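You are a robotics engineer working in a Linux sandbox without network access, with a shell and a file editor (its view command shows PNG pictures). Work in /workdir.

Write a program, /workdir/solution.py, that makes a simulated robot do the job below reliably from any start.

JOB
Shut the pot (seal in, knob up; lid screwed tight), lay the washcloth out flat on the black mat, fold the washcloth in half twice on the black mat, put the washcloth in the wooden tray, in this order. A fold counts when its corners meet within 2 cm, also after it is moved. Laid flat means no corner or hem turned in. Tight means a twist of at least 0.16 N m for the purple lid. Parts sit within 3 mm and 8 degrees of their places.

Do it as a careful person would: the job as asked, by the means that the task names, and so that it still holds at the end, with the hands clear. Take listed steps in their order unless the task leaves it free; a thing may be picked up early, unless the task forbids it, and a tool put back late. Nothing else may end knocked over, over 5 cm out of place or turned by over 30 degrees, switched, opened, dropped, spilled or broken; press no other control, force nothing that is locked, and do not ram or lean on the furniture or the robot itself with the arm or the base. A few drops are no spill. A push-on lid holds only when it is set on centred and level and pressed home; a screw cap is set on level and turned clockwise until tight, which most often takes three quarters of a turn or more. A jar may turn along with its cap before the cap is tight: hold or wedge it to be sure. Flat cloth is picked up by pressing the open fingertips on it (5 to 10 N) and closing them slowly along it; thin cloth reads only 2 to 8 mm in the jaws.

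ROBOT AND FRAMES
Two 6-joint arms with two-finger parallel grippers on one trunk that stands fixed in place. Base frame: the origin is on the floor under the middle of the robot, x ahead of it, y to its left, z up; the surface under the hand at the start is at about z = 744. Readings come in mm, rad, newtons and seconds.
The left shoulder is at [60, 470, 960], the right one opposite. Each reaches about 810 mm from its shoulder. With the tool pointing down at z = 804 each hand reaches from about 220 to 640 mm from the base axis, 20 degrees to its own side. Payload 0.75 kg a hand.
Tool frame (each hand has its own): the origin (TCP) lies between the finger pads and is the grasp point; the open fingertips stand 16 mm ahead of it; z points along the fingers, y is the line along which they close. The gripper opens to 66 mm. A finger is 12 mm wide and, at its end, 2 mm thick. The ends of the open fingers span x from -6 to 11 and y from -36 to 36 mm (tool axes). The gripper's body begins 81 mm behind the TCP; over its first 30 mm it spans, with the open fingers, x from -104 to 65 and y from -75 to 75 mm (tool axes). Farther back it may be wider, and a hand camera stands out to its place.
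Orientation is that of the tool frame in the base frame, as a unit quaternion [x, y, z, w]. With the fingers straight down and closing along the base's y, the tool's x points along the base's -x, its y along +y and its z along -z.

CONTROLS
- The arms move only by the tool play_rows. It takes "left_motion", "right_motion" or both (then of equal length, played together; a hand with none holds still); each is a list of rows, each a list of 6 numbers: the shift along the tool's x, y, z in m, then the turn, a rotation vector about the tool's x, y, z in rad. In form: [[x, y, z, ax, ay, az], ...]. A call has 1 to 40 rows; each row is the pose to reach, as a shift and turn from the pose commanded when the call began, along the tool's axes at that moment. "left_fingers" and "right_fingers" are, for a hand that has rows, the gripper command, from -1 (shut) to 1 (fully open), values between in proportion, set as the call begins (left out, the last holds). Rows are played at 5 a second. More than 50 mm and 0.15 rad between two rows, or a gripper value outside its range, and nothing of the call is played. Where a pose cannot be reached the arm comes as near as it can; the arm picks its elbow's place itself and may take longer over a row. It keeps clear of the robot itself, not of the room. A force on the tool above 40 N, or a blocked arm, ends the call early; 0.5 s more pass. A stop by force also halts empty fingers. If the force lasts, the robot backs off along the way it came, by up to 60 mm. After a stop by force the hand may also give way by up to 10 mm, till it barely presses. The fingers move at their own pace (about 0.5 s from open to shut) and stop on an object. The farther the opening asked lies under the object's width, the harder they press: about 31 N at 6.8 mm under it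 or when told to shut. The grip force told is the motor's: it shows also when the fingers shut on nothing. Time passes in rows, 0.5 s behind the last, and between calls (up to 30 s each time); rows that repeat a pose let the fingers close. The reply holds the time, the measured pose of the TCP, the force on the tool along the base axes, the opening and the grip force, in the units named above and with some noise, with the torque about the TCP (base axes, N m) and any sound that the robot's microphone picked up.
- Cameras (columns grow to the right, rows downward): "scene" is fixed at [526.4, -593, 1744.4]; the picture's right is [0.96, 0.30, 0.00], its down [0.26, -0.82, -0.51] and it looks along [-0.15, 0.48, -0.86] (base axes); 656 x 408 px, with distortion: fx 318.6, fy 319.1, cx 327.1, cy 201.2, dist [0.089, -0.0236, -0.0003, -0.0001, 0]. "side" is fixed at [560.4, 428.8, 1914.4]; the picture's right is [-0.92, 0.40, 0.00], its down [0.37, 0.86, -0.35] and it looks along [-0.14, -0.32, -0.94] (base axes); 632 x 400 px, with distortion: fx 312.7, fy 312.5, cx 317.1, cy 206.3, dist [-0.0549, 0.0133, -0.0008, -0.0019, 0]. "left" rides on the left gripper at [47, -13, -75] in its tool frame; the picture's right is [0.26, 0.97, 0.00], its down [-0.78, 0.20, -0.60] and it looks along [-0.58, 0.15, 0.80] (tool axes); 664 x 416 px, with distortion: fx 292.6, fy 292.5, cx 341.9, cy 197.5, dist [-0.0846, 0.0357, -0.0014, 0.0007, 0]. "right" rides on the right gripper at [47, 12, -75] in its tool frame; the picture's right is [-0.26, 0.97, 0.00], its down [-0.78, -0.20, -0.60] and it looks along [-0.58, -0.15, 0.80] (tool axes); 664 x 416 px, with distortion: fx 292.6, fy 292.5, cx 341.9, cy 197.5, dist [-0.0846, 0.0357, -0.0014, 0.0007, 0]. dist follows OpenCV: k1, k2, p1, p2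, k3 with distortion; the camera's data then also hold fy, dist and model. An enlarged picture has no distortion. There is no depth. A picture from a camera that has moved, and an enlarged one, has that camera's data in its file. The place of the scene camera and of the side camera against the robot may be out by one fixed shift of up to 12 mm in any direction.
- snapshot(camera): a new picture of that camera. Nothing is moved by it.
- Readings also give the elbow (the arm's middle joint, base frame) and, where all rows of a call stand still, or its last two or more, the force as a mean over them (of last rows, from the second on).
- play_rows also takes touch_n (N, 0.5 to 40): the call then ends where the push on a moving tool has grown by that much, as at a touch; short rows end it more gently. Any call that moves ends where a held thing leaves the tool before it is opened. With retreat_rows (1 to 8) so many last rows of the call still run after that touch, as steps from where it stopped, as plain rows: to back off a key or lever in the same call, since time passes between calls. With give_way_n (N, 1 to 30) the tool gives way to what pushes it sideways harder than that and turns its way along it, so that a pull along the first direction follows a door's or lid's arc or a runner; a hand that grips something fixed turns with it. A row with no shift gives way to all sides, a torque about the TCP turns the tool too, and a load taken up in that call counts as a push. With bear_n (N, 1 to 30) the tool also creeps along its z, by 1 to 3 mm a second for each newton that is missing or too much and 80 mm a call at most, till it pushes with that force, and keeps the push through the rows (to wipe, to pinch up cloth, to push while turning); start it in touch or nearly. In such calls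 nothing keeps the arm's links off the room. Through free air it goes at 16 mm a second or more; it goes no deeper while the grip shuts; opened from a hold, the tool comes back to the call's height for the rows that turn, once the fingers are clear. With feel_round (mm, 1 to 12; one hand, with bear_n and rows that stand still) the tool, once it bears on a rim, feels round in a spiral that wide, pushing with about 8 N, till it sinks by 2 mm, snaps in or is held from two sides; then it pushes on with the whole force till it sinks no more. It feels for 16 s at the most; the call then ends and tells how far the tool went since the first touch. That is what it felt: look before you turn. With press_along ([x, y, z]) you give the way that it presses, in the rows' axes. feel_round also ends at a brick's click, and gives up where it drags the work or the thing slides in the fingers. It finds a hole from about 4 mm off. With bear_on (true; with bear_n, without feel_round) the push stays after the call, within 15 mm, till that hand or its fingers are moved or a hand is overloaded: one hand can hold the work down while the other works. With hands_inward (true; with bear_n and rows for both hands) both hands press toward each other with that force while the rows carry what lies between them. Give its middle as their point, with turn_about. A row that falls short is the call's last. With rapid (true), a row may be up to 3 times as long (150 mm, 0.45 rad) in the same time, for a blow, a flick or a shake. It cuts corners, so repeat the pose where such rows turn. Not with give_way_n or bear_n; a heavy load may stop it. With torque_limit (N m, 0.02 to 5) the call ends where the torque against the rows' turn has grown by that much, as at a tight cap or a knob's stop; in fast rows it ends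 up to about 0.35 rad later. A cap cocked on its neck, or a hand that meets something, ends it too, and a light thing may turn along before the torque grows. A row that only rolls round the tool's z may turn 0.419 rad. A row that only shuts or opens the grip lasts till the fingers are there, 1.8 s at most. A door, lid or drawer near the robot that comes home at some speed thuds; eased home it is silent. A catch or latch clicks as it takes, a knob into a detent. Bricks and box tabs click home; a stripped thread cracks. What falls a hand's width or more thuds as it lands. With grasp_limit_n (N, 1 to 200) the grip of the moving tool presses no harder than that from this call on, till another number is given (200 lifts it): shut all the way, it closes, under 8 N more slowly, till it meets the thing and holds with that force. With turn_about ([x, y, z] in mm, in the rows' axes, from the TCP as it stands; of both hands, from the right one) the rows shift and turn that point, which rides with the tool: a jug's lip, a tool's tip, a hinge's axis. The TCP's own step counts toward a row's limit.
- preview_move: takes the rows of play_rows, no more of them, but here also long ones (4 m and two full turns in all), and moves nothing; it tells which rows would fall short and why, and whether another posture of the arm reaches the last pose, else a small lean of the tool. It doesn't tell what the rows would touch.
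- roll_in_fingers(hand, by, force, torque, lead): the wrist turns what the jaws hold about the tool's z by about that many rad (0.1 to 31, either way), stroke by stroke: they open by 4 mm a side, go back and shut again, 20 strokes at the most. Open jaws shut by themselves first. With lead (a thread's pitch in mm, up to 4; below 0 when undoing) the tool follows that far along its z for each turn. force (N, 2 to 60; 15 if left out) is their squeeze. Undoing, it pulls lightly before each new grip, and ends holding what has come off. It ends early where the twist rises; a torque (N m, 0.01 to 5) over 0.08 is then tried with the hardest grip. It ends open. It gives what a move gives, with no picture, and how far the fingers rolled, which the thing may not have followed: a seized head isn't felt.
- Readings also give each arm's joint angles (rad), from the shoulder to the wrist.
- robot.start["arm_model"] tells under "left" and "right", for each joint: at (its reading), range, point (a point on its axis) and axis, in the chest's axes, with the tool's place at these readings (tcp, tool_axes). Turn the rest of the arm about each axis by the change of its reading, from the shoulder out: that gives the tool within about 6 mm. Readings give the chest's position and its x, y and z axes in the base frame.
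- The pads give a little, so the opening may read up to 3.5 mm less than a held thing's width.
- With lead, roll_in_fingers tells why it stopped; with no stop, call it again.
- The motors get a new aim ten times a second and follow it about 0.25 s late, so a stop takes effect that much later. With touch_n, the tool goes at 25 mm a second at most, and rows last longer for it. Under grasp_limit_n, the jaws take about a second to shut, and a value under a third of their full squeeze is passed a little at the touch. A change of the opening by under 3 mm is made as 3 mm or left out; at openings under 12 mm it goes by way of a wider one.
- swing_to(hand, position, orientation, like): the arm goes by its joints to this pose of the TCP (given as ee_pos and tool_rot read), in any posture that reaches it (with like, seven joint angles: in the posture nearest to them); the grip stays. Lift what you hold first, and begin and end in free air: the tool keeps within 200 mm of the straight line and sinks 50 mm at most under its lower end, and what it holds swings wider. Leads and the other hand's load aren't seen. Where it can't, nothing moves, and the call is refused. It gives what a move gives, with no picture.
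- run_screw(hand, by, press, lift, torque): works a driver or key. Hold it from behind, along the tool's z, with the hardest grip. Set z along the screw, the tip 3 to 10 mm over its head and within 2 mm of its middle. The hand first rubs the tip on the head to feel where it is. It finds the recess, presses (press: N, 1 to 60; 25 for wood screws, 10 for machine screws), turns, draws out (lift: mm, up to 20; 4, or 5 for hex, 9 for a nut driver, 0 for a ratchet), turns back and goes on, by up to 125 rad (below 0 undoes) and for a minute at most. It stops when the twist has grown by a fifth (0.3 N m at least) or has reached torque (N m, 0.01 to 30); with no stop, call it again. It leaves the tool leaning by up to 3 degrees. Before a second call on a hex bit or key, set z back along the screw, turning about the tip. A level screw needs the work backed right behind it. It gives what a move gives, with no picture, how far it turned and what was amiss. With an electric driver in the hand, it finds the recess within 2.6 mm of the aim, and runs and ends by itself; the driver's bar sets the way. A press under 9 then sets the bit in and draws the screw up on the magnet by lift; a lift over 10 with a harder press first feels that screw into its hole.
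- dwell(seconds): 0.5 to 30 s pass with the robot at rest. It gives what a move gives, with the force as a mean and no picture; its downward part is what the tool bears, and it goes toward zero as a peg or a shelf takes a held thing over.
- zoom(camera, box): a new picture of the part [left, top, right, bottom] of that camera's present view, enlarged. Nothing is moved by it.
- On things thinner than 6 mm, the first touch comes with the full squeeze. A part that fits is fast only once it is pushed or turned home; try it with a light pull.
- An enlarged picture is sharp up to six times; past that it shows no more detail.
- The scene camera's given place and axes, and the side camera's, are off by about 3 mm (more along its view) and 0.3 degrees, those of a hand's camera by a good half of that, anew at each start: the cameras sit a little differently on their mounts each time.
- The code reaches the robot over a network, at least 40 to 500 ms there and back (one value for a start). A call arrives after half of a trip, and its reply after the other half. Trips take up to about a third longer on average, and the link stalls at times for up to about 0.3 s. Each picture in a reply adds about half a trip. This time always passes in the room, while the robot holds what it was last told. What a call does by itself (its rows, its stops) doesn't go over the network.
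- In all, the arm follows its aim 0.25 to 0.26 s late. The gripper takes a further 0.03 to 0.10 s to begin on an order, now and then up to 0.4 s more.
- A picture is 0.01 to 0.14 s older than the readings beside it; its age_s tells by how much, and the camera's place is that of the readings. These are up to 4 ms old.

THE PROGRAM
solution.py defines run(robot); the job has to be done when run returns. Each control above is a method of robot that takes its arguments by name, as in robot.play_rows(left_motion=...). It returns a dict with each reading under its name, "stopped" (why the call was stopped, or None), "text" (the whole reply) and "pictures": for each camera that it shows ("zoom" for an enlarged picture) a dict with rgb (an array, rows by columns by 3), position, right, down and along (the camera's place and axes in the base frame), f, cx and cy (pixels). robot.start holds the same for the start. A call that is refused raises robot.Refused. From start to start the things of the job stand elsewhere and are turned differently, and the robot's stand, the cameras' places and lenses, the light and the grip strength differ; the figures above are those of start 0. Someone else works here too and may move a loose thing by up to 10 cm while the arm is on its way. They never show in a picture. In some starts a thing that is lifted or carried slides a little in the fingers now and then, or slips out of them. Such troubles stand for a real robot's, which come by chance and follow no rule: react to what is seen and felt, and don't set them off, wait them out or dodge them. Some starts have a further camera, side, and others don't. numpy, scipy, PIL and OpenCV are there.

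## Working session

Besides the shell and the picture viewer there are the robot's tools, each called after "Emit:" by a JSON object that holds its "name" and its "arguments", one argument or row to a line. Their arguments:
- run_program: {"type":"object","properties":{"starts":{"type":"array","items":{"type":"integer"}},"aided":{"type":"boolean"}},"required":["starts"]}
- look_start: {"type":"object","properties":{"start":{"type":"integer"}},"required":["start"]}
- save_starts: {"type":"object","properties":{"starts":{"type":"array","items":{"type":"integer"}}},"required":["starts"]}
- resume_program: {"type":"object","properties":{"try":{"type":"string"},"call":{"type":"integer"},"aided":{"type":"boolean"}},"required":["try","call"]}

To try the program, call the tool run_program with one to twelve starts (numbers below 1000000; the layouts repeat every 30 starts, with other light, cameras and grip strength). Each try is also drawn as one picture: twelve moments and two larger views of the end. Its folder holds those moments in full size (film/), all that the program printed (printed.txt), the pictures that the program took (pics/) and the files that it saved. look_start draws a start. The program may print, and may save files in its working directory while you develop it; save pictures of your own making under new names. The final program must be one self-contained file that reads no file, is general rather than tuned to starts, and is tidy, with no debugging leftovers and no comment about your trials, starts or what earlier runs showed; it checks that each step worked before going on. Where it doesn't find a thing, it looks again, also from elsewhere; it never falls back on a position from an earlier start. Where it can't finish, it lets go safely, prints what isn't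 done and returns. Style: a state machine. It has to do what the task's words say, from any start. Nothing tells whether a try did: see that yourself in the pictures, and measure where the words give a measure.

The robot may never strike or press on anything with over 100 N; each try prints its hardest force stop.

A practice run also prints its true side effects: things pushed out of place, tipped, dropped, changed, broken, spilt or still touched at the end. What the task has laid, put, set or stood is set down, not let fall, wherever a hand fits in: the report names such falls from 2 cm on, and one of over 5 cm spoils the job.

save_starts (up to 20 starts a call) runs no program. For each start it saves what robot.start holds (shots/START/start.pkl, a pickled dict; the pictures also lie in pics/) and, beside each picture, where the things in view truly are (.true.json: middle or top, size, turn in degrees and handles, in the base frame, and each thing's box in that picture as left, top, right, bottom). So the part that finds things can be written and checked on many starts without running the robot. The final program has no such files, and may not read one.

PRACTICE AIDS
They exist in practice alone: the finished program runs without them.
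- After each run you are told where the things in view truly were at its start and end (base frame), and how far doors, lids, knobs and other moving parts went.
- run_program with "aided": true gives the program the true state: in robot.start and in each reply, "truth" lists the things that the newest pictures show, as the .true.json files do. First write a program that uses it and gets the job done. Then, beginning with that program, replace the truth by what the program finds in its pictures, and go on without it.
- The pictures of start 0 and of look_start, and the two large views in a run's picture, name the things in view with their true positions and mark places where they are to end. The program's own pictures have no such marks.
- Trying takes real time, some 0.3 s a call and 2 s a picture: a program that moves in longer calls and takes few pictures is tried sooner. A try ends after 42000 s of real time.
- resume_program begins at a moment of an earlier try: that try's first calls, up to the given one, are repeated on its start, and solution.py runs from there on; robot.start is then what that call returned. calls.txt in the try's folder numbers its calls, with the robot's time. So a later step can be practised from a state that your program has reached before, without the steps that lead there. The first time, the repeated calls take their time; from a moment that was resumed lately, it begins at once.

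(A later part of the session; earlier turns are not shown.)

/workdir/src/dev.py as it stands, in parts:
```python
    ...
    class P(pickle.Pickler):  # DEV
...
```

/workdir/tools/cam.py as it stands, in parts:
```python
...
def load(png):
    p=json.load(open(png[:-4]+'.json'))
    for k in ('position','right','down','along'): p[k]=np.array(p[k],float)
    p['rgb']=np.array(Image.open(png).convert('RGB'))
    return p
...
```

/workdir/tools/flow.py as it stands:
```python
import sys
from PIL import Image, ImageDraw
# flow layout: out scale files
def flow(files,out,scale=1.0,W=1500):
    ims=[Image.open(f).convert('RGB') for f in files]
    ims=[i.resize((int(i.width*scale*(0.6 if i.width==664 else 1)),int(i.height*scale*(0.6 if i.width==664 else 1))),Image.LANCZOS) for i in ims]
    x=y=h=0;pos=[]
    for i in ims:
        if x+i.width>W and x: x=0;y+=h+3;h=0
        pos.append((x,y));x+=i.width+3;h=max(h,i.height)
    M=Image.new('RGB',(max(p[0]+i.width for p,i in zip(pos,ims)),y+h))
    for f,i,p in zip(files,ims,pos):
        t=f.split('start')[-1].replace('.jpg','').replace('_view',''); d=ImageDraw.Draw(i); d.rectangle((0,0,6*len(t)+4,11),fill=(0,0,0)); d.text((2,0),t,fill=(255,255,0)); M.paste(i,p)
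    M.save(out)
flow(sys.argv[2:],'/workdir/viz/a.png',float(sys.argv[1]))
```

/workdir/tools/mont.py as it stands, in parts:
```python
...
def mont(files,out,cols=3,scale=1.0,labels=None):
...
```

View /workdir/viz/a.png

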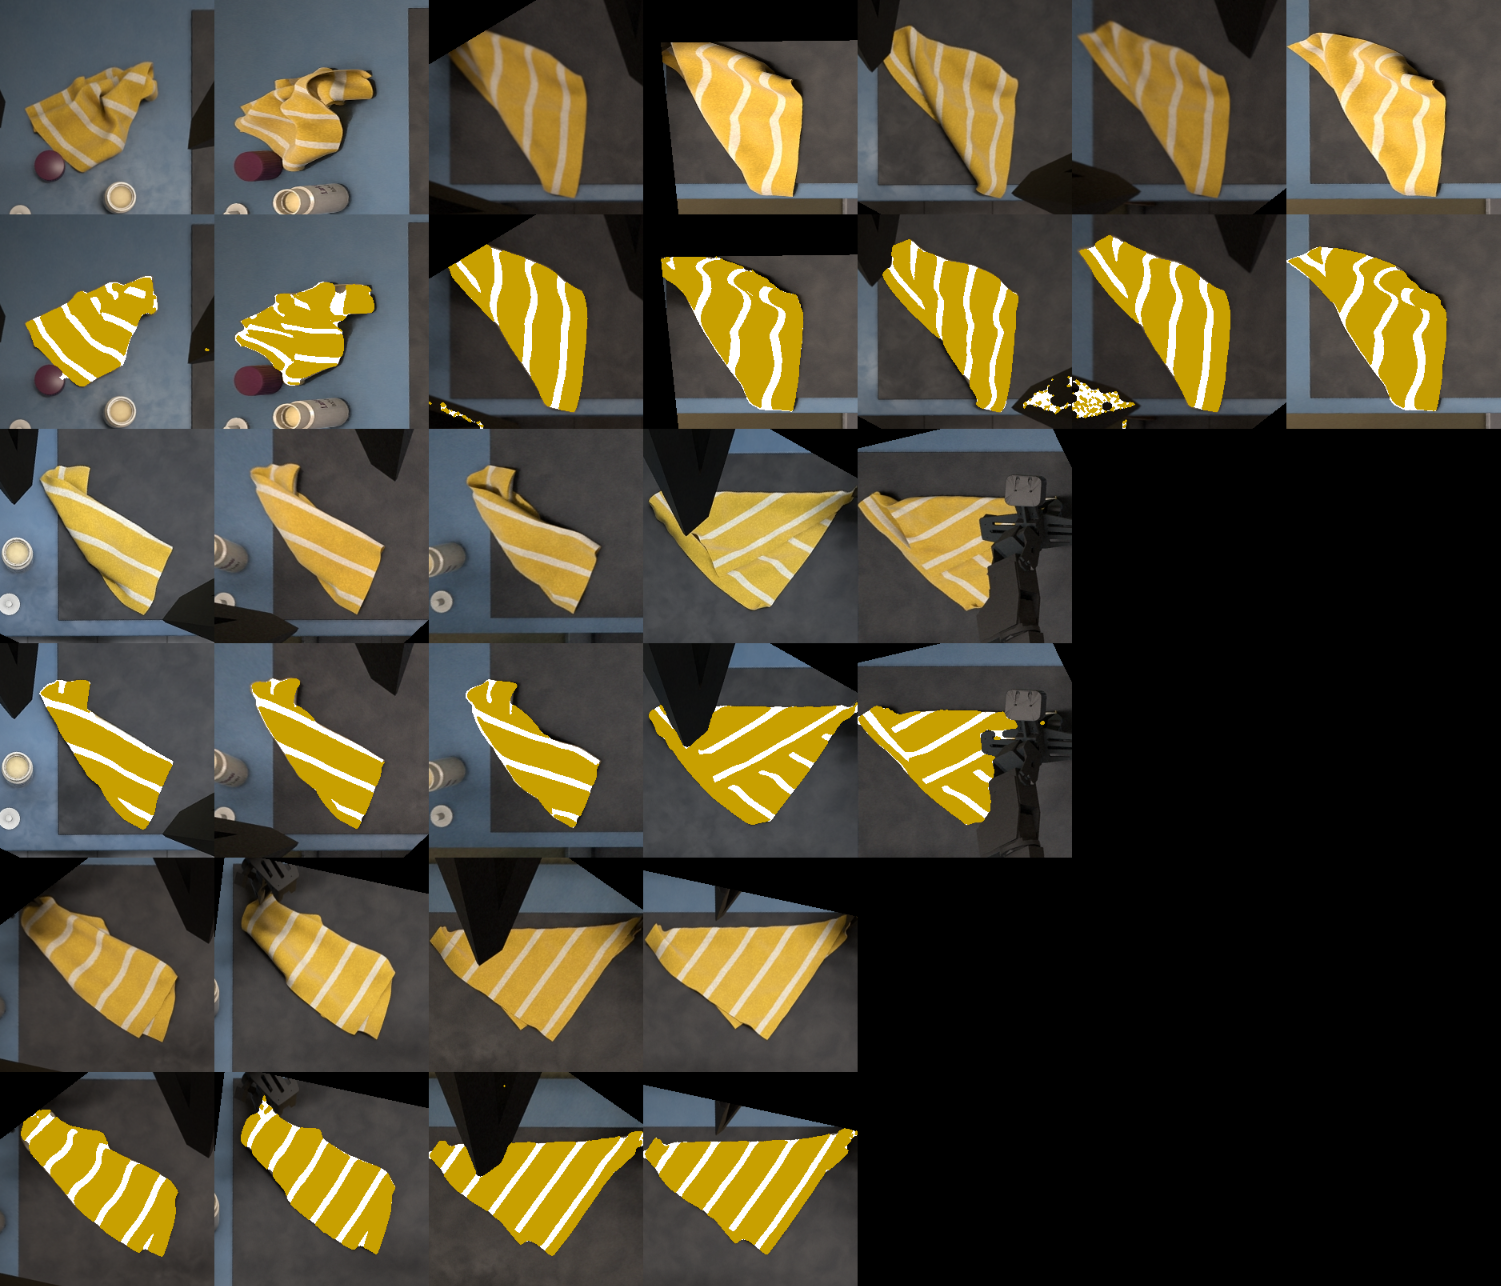

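```bash
cd /workdir && G="STATE\|TROUBLE\|HANG\|told\|stopped\|shut\|sheet\|close\|landed\|cloth" X="judge\|find_cloth" W=170 ./lg 049_start23 | tail -32; G="STATE\|TROUBLE\|HANG\|told\|stopped\|shut\|sheet" X="judge\|find_cloth" W=150 ./lg 049_start9; rm -f viz/a.png; python3 tools/flow.py 0.55 $(ls runs/049_start{8,9,23}/d*.jpg | grep -v "trouble\|peek\|hem")
```

```text
[75 138s] cloth [[318, 197, 7], [602, 218, 1], [627, -75, 1], [330, -83, 7]] open 0.98 top 13.0 pairs 294 all 412
[75 138s] sheet [471.5  62.4] sides [277.1 293.9 297.6 300.6] fill 1.006 gaps [0.9 0.3 6.3 2.7] shown 1.0 turn 3.3 scores [0.9, 0.0, 0.9, 1.0]
[76 140s] STATE trail 2
[80 148s]   close look left [530.4 214.1] [ 0.1 -1.5] [-71.7  -3.4] [-71.6  -4.9]
[82 152s]   landed left [531.1 203.6   1.2] off [ 2.8 -0.5  3.3] yaw 3.87 lean [ 0.2 -2.8] [-11.9   9.7  15.8]
[83 153s]   shut left 2.5 moved [ 2.4 -9.5  3.7] [-3.4  2.8 14.5]
[84 153s] cloth [[322, 202, 4], [585, 221, 9], [627, -70, 1], [333, -83, 7]] open 0.95 top 24.0 pairs 294 all 409
[88 164s] HANG 356.0 ('true', 354, 'held at', array([ 49., 202., 267., 357.]))
[91 178s] STATE stretch 2
[95 182s] cloth [[452, 133, 1], [627, 234, 7], [417, 84, 1], [365, -26, 7]] open 0.56 top 33.0 pairs 202 all 369
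[97 187s]   close look right [366.8 -30.7] [-0.8  0.2] [ 1.7 -4.2] [ 0.9 -4. ]
[99 192s]   landed right [372.7 -24.4   1.2] off [4.1 6.8 2.7] yaw -47.94 lean [2.1 1.9] [-10.8 -14.8  17.7]
[100 193s]   shut right 2.1 moved [ 8.9 10.   3.3] [-2.7 -3.5 12.2]
[101 193s] cloth [[451, 133, 1], [627, 234, 7], [417, 84, 1], [381, -13, 11]] open 0.55 top 32.0 pairs 203 all 349
[108 210s] cloth [[429, 142, 1], [631, 285, 6], [435, 71, 4], [600, -67, 25]] open 0.49 top 38.0 pairs 248 all 354
[110 214s] cloth [[429, 142, 1], [631, 285, 6], [435, 71, 4], [600, -67, 25]] open 0.49 top 37.0 pairs 248 all 354
[110 214s]   close look left [428.2 142.2] [-0.9 -1.1] [-0.9  0.7] [-1.8 -0.4]
[112 219s]   landed left [436.2 140.1   1.2] off [ 5.2 -3.2  1.6] yaw -96.53 lean [ 2.8 -0.3] [-7.7  5.6 14. ]
[113 220s]   shut left 1.6 moved [12.  -2.3  2.3] [-3.1  2.5 10.5]
[114 220s] cloth [[447, 140, 1], [631, 285, 5], [435, 71, 4], [599, -65, 24]] open 0.49 top 37.0 pairs 234 all 352
[114 220s] STATE lay 2
[124 245s] cloth [[334, 198, 1], [622, 199, 1], [626, -95, 1], [331, -92, 8]] open 1.0 top 8.0 pairs 294 all 414
[124 245s] sheet [476.9  49.9] sides [295.5 303.3 293.  299.5] fill 0.994 gaps [0.7 5.3 6.1 2.6] shown 1.0 turn 0.0 scores [1.0, 0.7, 0.8, 1.0]
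[125 247s] STATE fold_once 1
[128 252s]   close look left [328.5 203. ] [ 4.3 -1.2] [-5.6  5.5] [-1.3  4.3]
[129 252s]   close look right [ 331.2 -100.3] [-2.1  0.3] [ 0.1 -7.8] [-2.  -7.5]
[131 257s]   landed left [339.1 195.4   1.2] off [ 4.  -4.6 -0.8] yaw -135.7 lean [ 1.9 -2. ] [-8.5  7.7 11.6]
[131 257s]   landed right [335.2 -93.4   1.2] off [2.3 5.7 2.6] yaw 137.04 lean [1.9 2. ] [-12.5 -13.5  20.5]
[132 258s]   shut left 0.0 moved [ 6.6 -7.7  0.1] [-3.3  3.4  7.6]
[132 258s]   shut right 1.8 moved [ 8.4 11.5  3.4] [-4.  -4.2 12.8]
[134 258s] cloth [[343, 187, 0], [618, 195, 1], [622, -97, 1], [339, -77, 16]] open 0.97 top 16.0 pairs 284 all 398
[134 258s] TROUBLE fold_once the fingers closed on nothing
== runs/049_start9/
[0 0s] STATE survey 1
[26 31s] sheet [550.3 442.4] sides [124.1 182.  105.5 132.7] fill 1.110 gaps [26.   4.9 75.3  1. ] shown 1.0 turn 32.95 scores [0.0, 0.0, 0.0, 0.0]
[27 34s] STATE trail 1
[34 46s]   shut left 2.0 moved [ 3.  -5.9  0.4] [-6.3  1.9 10.7]
[39 58s] HANG 316.0 ('true', 318, 'held at', array([100., 160., 282., 319.]))
[42 70s] STATE stretch 1
[51 86s]   shut right 1.7 moved [9.9 4.4 1. ] [-3.7 -5.2 11.3]
[59 105s] TROUBLE stretch no second corner trails flat
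[69 118s] sheet [601.6  37.1] sides [102.4 319.4  20.  330.1] fill 1.821 gaps [ 6.9  0.7 18.9 11.8] shown 1.0 turn 3.12 scores [-0.1, 0.0, 0.0, 0.0]
[70 121s] STATE trail 2
[77 134s]   shut left 1.8 moved [ -0.1 -13.7   2.4] [-0.9  0.8 11.7]
[82 146s] HANG 314.0 ('true', 310, 'held at', array([ 75., 172., 276., 314.]))
[85 158s] STATE stretch 2
[94 174s]   shut right 1.5 moved [9.4 6.1 1.2] [-4.  -4.5  9.7]
[107 204s]   shut left 1.7 moved [11.5 -3.9  1. ] [-4.8  3.4 10.8]
[108 204s] STATE lay 1
[118 227s] sheet [489.1  -2.8] sides [299.6 286.4 293.  300.1] fill 0.989 gaps [ 3.  11.3  5.7  5.6] shown 1.0 turn 1.23 scores [1.0, 0.6, 1.0, 1.0]
[119 230s] STATE iron 1
[132 250s] sheet [489.1  -2. ] sides [297.8 289.  293.1 300.1] fill 0.991 gaps [ 3.7 11.2  5.6  5.5] shown 1.0 turn 1.12 scores [1.0, 0.7, 1.0, 1.0]
[133 253s] STATE trail 3
[140 267s]   shut left 1.8 moved [11.3 -1.3  1.2] [-4.8  7.9 12.1]
[145 278s] HANG 340.0 ('true', 349, 'held at', array([ 40., 187., 286., 350.]))
[148 291s] STATE stretch 3
```

View /workdir/viz/a.png

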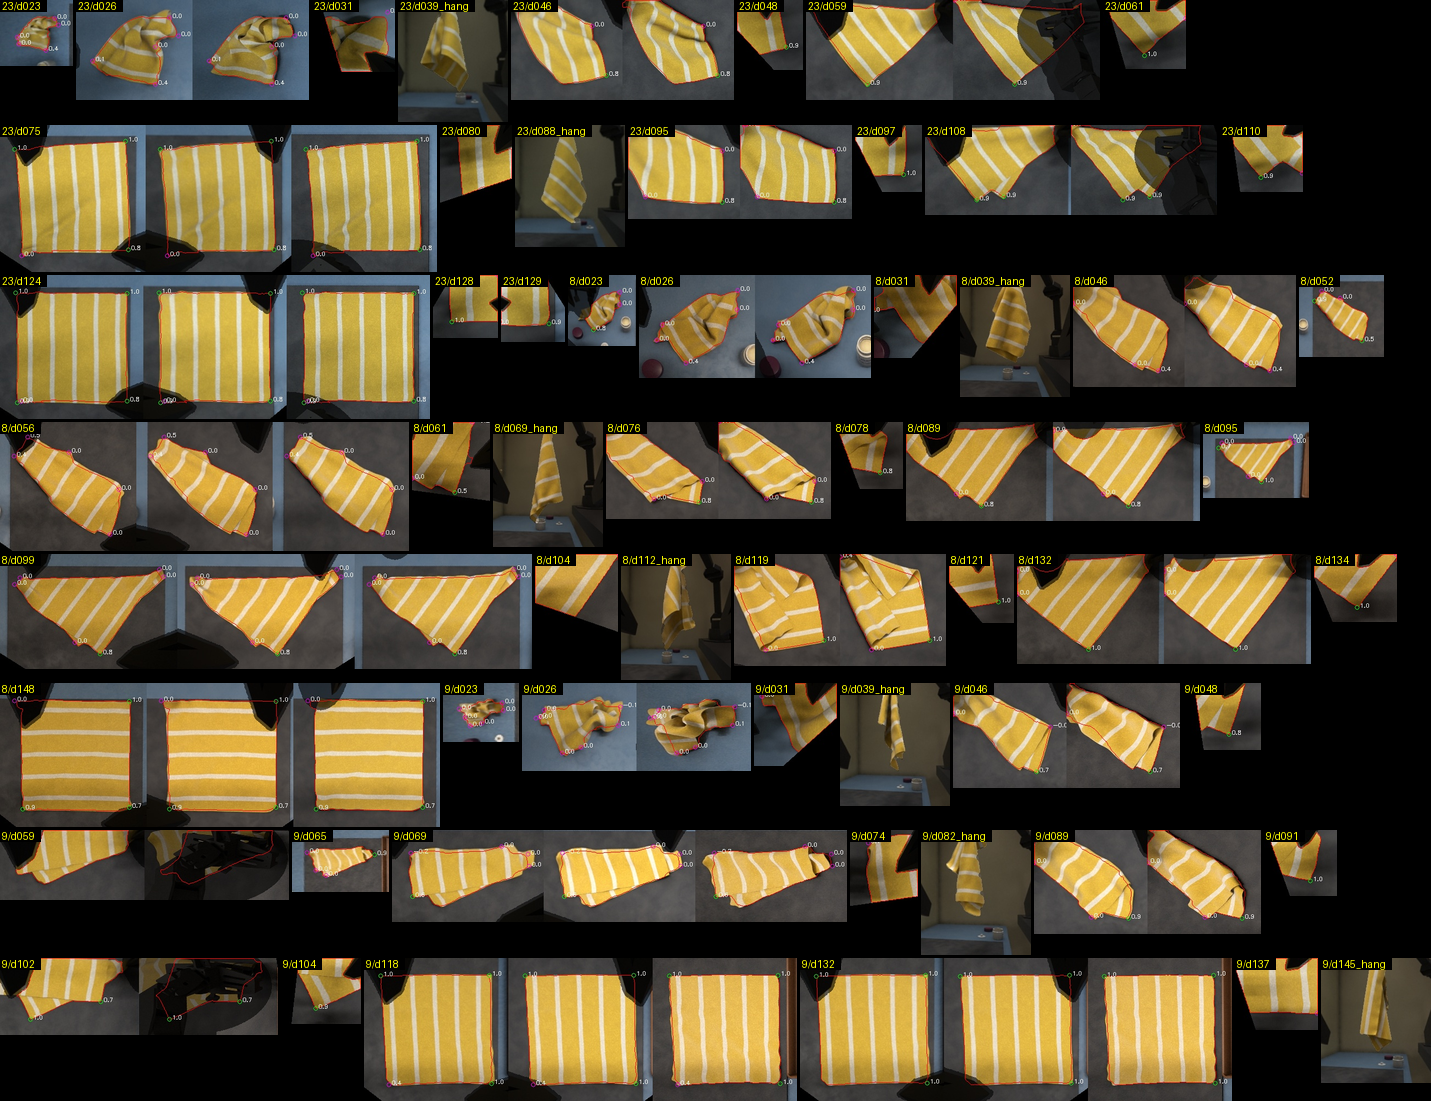

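```bash
cd /workdir && grep -h "^\[8[2-9] " runs/049_start8/log.txt | cut -c1-230; grep -h "^\[13[3-9] \|^\[14[0-9] " runs/049_start8/log.txt | cut -c1-200|grep -v "view area"; grep -h calibrate runs/049_start{0,3,23}/log.txt | cut -c1-200; rm -f viz/a.png; python3 tools/mont.py viz/a.png 3 0.75 runs/049_start23/pics/{128,133,134}*.png runs/049_start9/pics/{117,118}*.png runs/049_start8/pics/148*.png; cat tools/mont.py | head -20
```

```text
[82 135s] cloth [[603, 203, 1], [448, 65, 1], [371, -59, 13], [404, 24, 2]] open 0.4 top 29.0 pairs 208 all 350
[83 141s]   carried left 1.5 [262.1 172.5 280.5] off [-2.9  2.4  0.5] yaw -18.05 tilt 0.8
[83 141s]   carried right 1.5 [ 262.9 -186.8  277.8] off [-2.1 -1.7 -2.2] yaw -14.73 tilt 0.46
[84 145s]   carried left 1.5 [605.5 164.6  18.9] off [ 0.5 -5.5 -1.1] yaw -18.05 tilt 17.07
[84 145s]   carried right 1.5 [ 605.4 -179.3   20.8] off [0.4 5.8 0.8] yaw -14.73 tilt 13.65
[89 151s] view area 0.49 [([611, 171], 93, 0.0, [66, 30]), ([438, 34], 141, 0.0, [30, 198]), ([405, -35], 87, 0.8, [234, 48])]
[89 151s] cloth [[586, 193, 8], [426, 24, 1], [595, -177, 26], [405, -36, 1]] open 0.53 top 30.0 pairs 238 all 371
[89 151s] TROUBLE stretch no second corner trails flat
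[134 235s]   close look left [372.1 -19.2] [-3.2 -0.7] [1.4 1.6] [-1.8  0.8]
[136 239s]   landed left [377.8 -18.7   1.2] off [ 1.6 -0.5  0.1] yaw -81.96 lean [ 3.1 -2.4] [-10.8  12.4  12. ]
[137 241s]   shut left 1.5 moved [12.5  3.2  0.5] [-5.   7.   9.1]
[138 241s] cloth [[391, -16, 4], [605, -173, 14], [453, 23, 1], [549, 170, 32]] open 0.62 top 32.0 pairs 248 all 348
[138 241s] STATE lay 1
[139 242s] checkpoint 139_lay
[140 250s]   carried left 1.5 [710.3 112.6 314.9] off [-7.   5.  -5.1] yaw -90.0 tilt 69.79
[140 250s]   carried right 1.5 [ 718.  -156.5  319.6] off [ 0.7  1.1 -0.4] yaw -90.0 tilt 62.83
[142 256s]   carried left 1.5 [352.1 107.2   4.1] off [ 4.8 -0.5 -3.9] yaw -135.0 tilt 0.55
[142 256s]   carried right 1.5 [ 351.9 -162.3    5.1] off [ 4.6 -4.6 -2.9] yaw -45.0 tilt 0.98
[148 264s] cloth [[342, 113, 11], [347, -169, 1], [632, -173, 7], [616, 108, 31]] open 1.0 top 31.0 pairs 282 all 407
[148 264s] sheet [490.3 -29.6] sides [295.3 287.6 295.6 297.7] fill 1.016 gaps [1.1 4.3 9.2 1.1] shown 1.0 turn -0.38 scores [0.0, 0.9, 0.9, 1.0]
[148 264s] STATE judge_cloth 4
[148 264s] HALT judge_cloth
[148 264s] real seconds 451.29
[18 20s] calibrate left 598 598 0.18 [ 0.5  0.5 -1.1 -0.  -1.2 -3.2 -0.2 -0.1 -0.1] [-27.   -2.   -2.9   2.8   1.6] [-0.2 -0.3 -0. ] [ 2.5 -1.  -0.2]
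[18 20s] calibrate right 608 608 0.18 [ 1.3  0.2 -0.5 -2.  -3.3 -0.7 -0.1 -0.  -0.1] [-20.4  -7.7  -2.6   3.1   0.9] [-0.1 -0.2 -0. ] [0.9 1.4 1. ]
[18 17s] calibrate left 598 598 0.15 [ 0.9  0.2 -0.5 -2.7 -1.7 -2.3 -0.3 -0.2 -0.2] [-13.1  11.6  -6.2   3.7  -0.1] [ 0.2 -0.2 -0. ] [-0.5  1.1  1.5]
[18 17s] calibrate right 616 616 0.17 [-0.7  0.2 -0.1  2.8 -1.  -6.7 -0.1 -0.1 -0.1] [-7.8  0.4  2.7  2.9  1.7] [-0.1 -0.3 -0.1] [2.8 1.6 0.1]
[18 19s] calibrate left 595 595 0.2 [ 0.5  0.2 -1.1 -2.6  0.1 -2.6 -0.5 -0.1 -0.1] [-11.4  15.6  -5.5   2.4   1.4] [ 0.3 -0.  -0. ] [ 1.5  0.3 -0.2]
[18 19s] calibrate right 567 567 0.14 [ 0.3  0.4 -0.5 -1.2 -0.1 -0.1 -0.2 -0.1  0. ] [-11.9   4.2   0.6   3.8   1.3] [-0.2 -0.2 -0.1] [0.7 2.8 0.2]
import sys
from PIL import Image, ImageDraw
def mont(files,out,cols=3,scale=1.0,labels=None):
    ims=[Image.open(f).convert('RGB') if isinstance(f,str) else f for f in files]
    w=int(max(i.width for i in ims)*scale);h=int(max(i.height for i in ims)*scale)
    rows=(len(ims)+cols-1)//cols
    M=Image.new('RGB',(w*cols,h*rows))
    for k,i in enumerate(ims):
        i=i.resize((int(i.width*scale),int(i.height*scale)),Image.LANCZOS)
        d=ImageDraw.Draw(i); t=labels[k] if labels else (files[k][-34:] if isinstance(files[k],str) else str(k))
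        d.rectangle((0,0,6*len(t)+4,12),fill=(0,0,0)); d.text((2,0),t,fill=(255,255,0))
        M.paste(i,((k%cols)*w,(k//cols)*h))
    M.save(out)
if __name__=='__main__':
    mont(sys.argv[4:],sys.argv[1],int(sys.argv[2]),float(sys.argv[3]))Traceback (most recent call last):
  File "/workdir/tools/mont.py", line 15, in <module>
    mont(sys.argv[4:],sys.argv[1],int(sys.argv[2]),float(sys.argv[3]))
    ~~~~^^^^^^^^^^^^^^^^^^^^^^^^^^^^^^^^^^^^^^^^^^^^^^^^^^^^^^^^^^^^^^
  File "/workdir/tools/mont.py", line 4, in mont
    ims=[Image.open(f).convert('RGB') if isinstance(f,str) else f for f in files]
         ~~~~~~~~~~^^^
    fp = builtins.open(filename, "rb")
FileNotFoundError: [Errno 2] No such file or directory: 'runs/049_start23/pics/128*.png'
```

View /workdir/viz/a.png

```text
The path /workdir/viz/a.png does not exist. Please provide a valid path.
```

```bash
cd /workdir && cat > tools/pics.py <<'E'
# pics.py scale RUN:n,n,n RUN:n ... -> viz/a.png  (pictures by call number)
import sys,pickle,cv2,numpy as np
from PIL import Image
sys.path.insert(0,'/workdir/tools'); from mont import mont
ims=[];lab=[]
for a in sys.argv[3:]:
    d,ns=a.split(':'); P=pickle.load(open('/workdir/runs/%s/pics.pkl'%d,'rb'))
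    for n in map(int,ns.split(',')):
        if n in P: ims.append(Image.fromarray(cv2.imdecode(P[n]['rgb'],1))); lab.append('%s %d %s'%(d,n,P[n]['camera']))
mont(ims,'/workdir/viz/a.png',int(sys.argv[1]),float(sys.argv[2]),lab)
E
python3 tools/pics.py 3 0.75 049_start23:128,133,134 049_start9:116,118 049_start8:148
```

```text
(no output)
```

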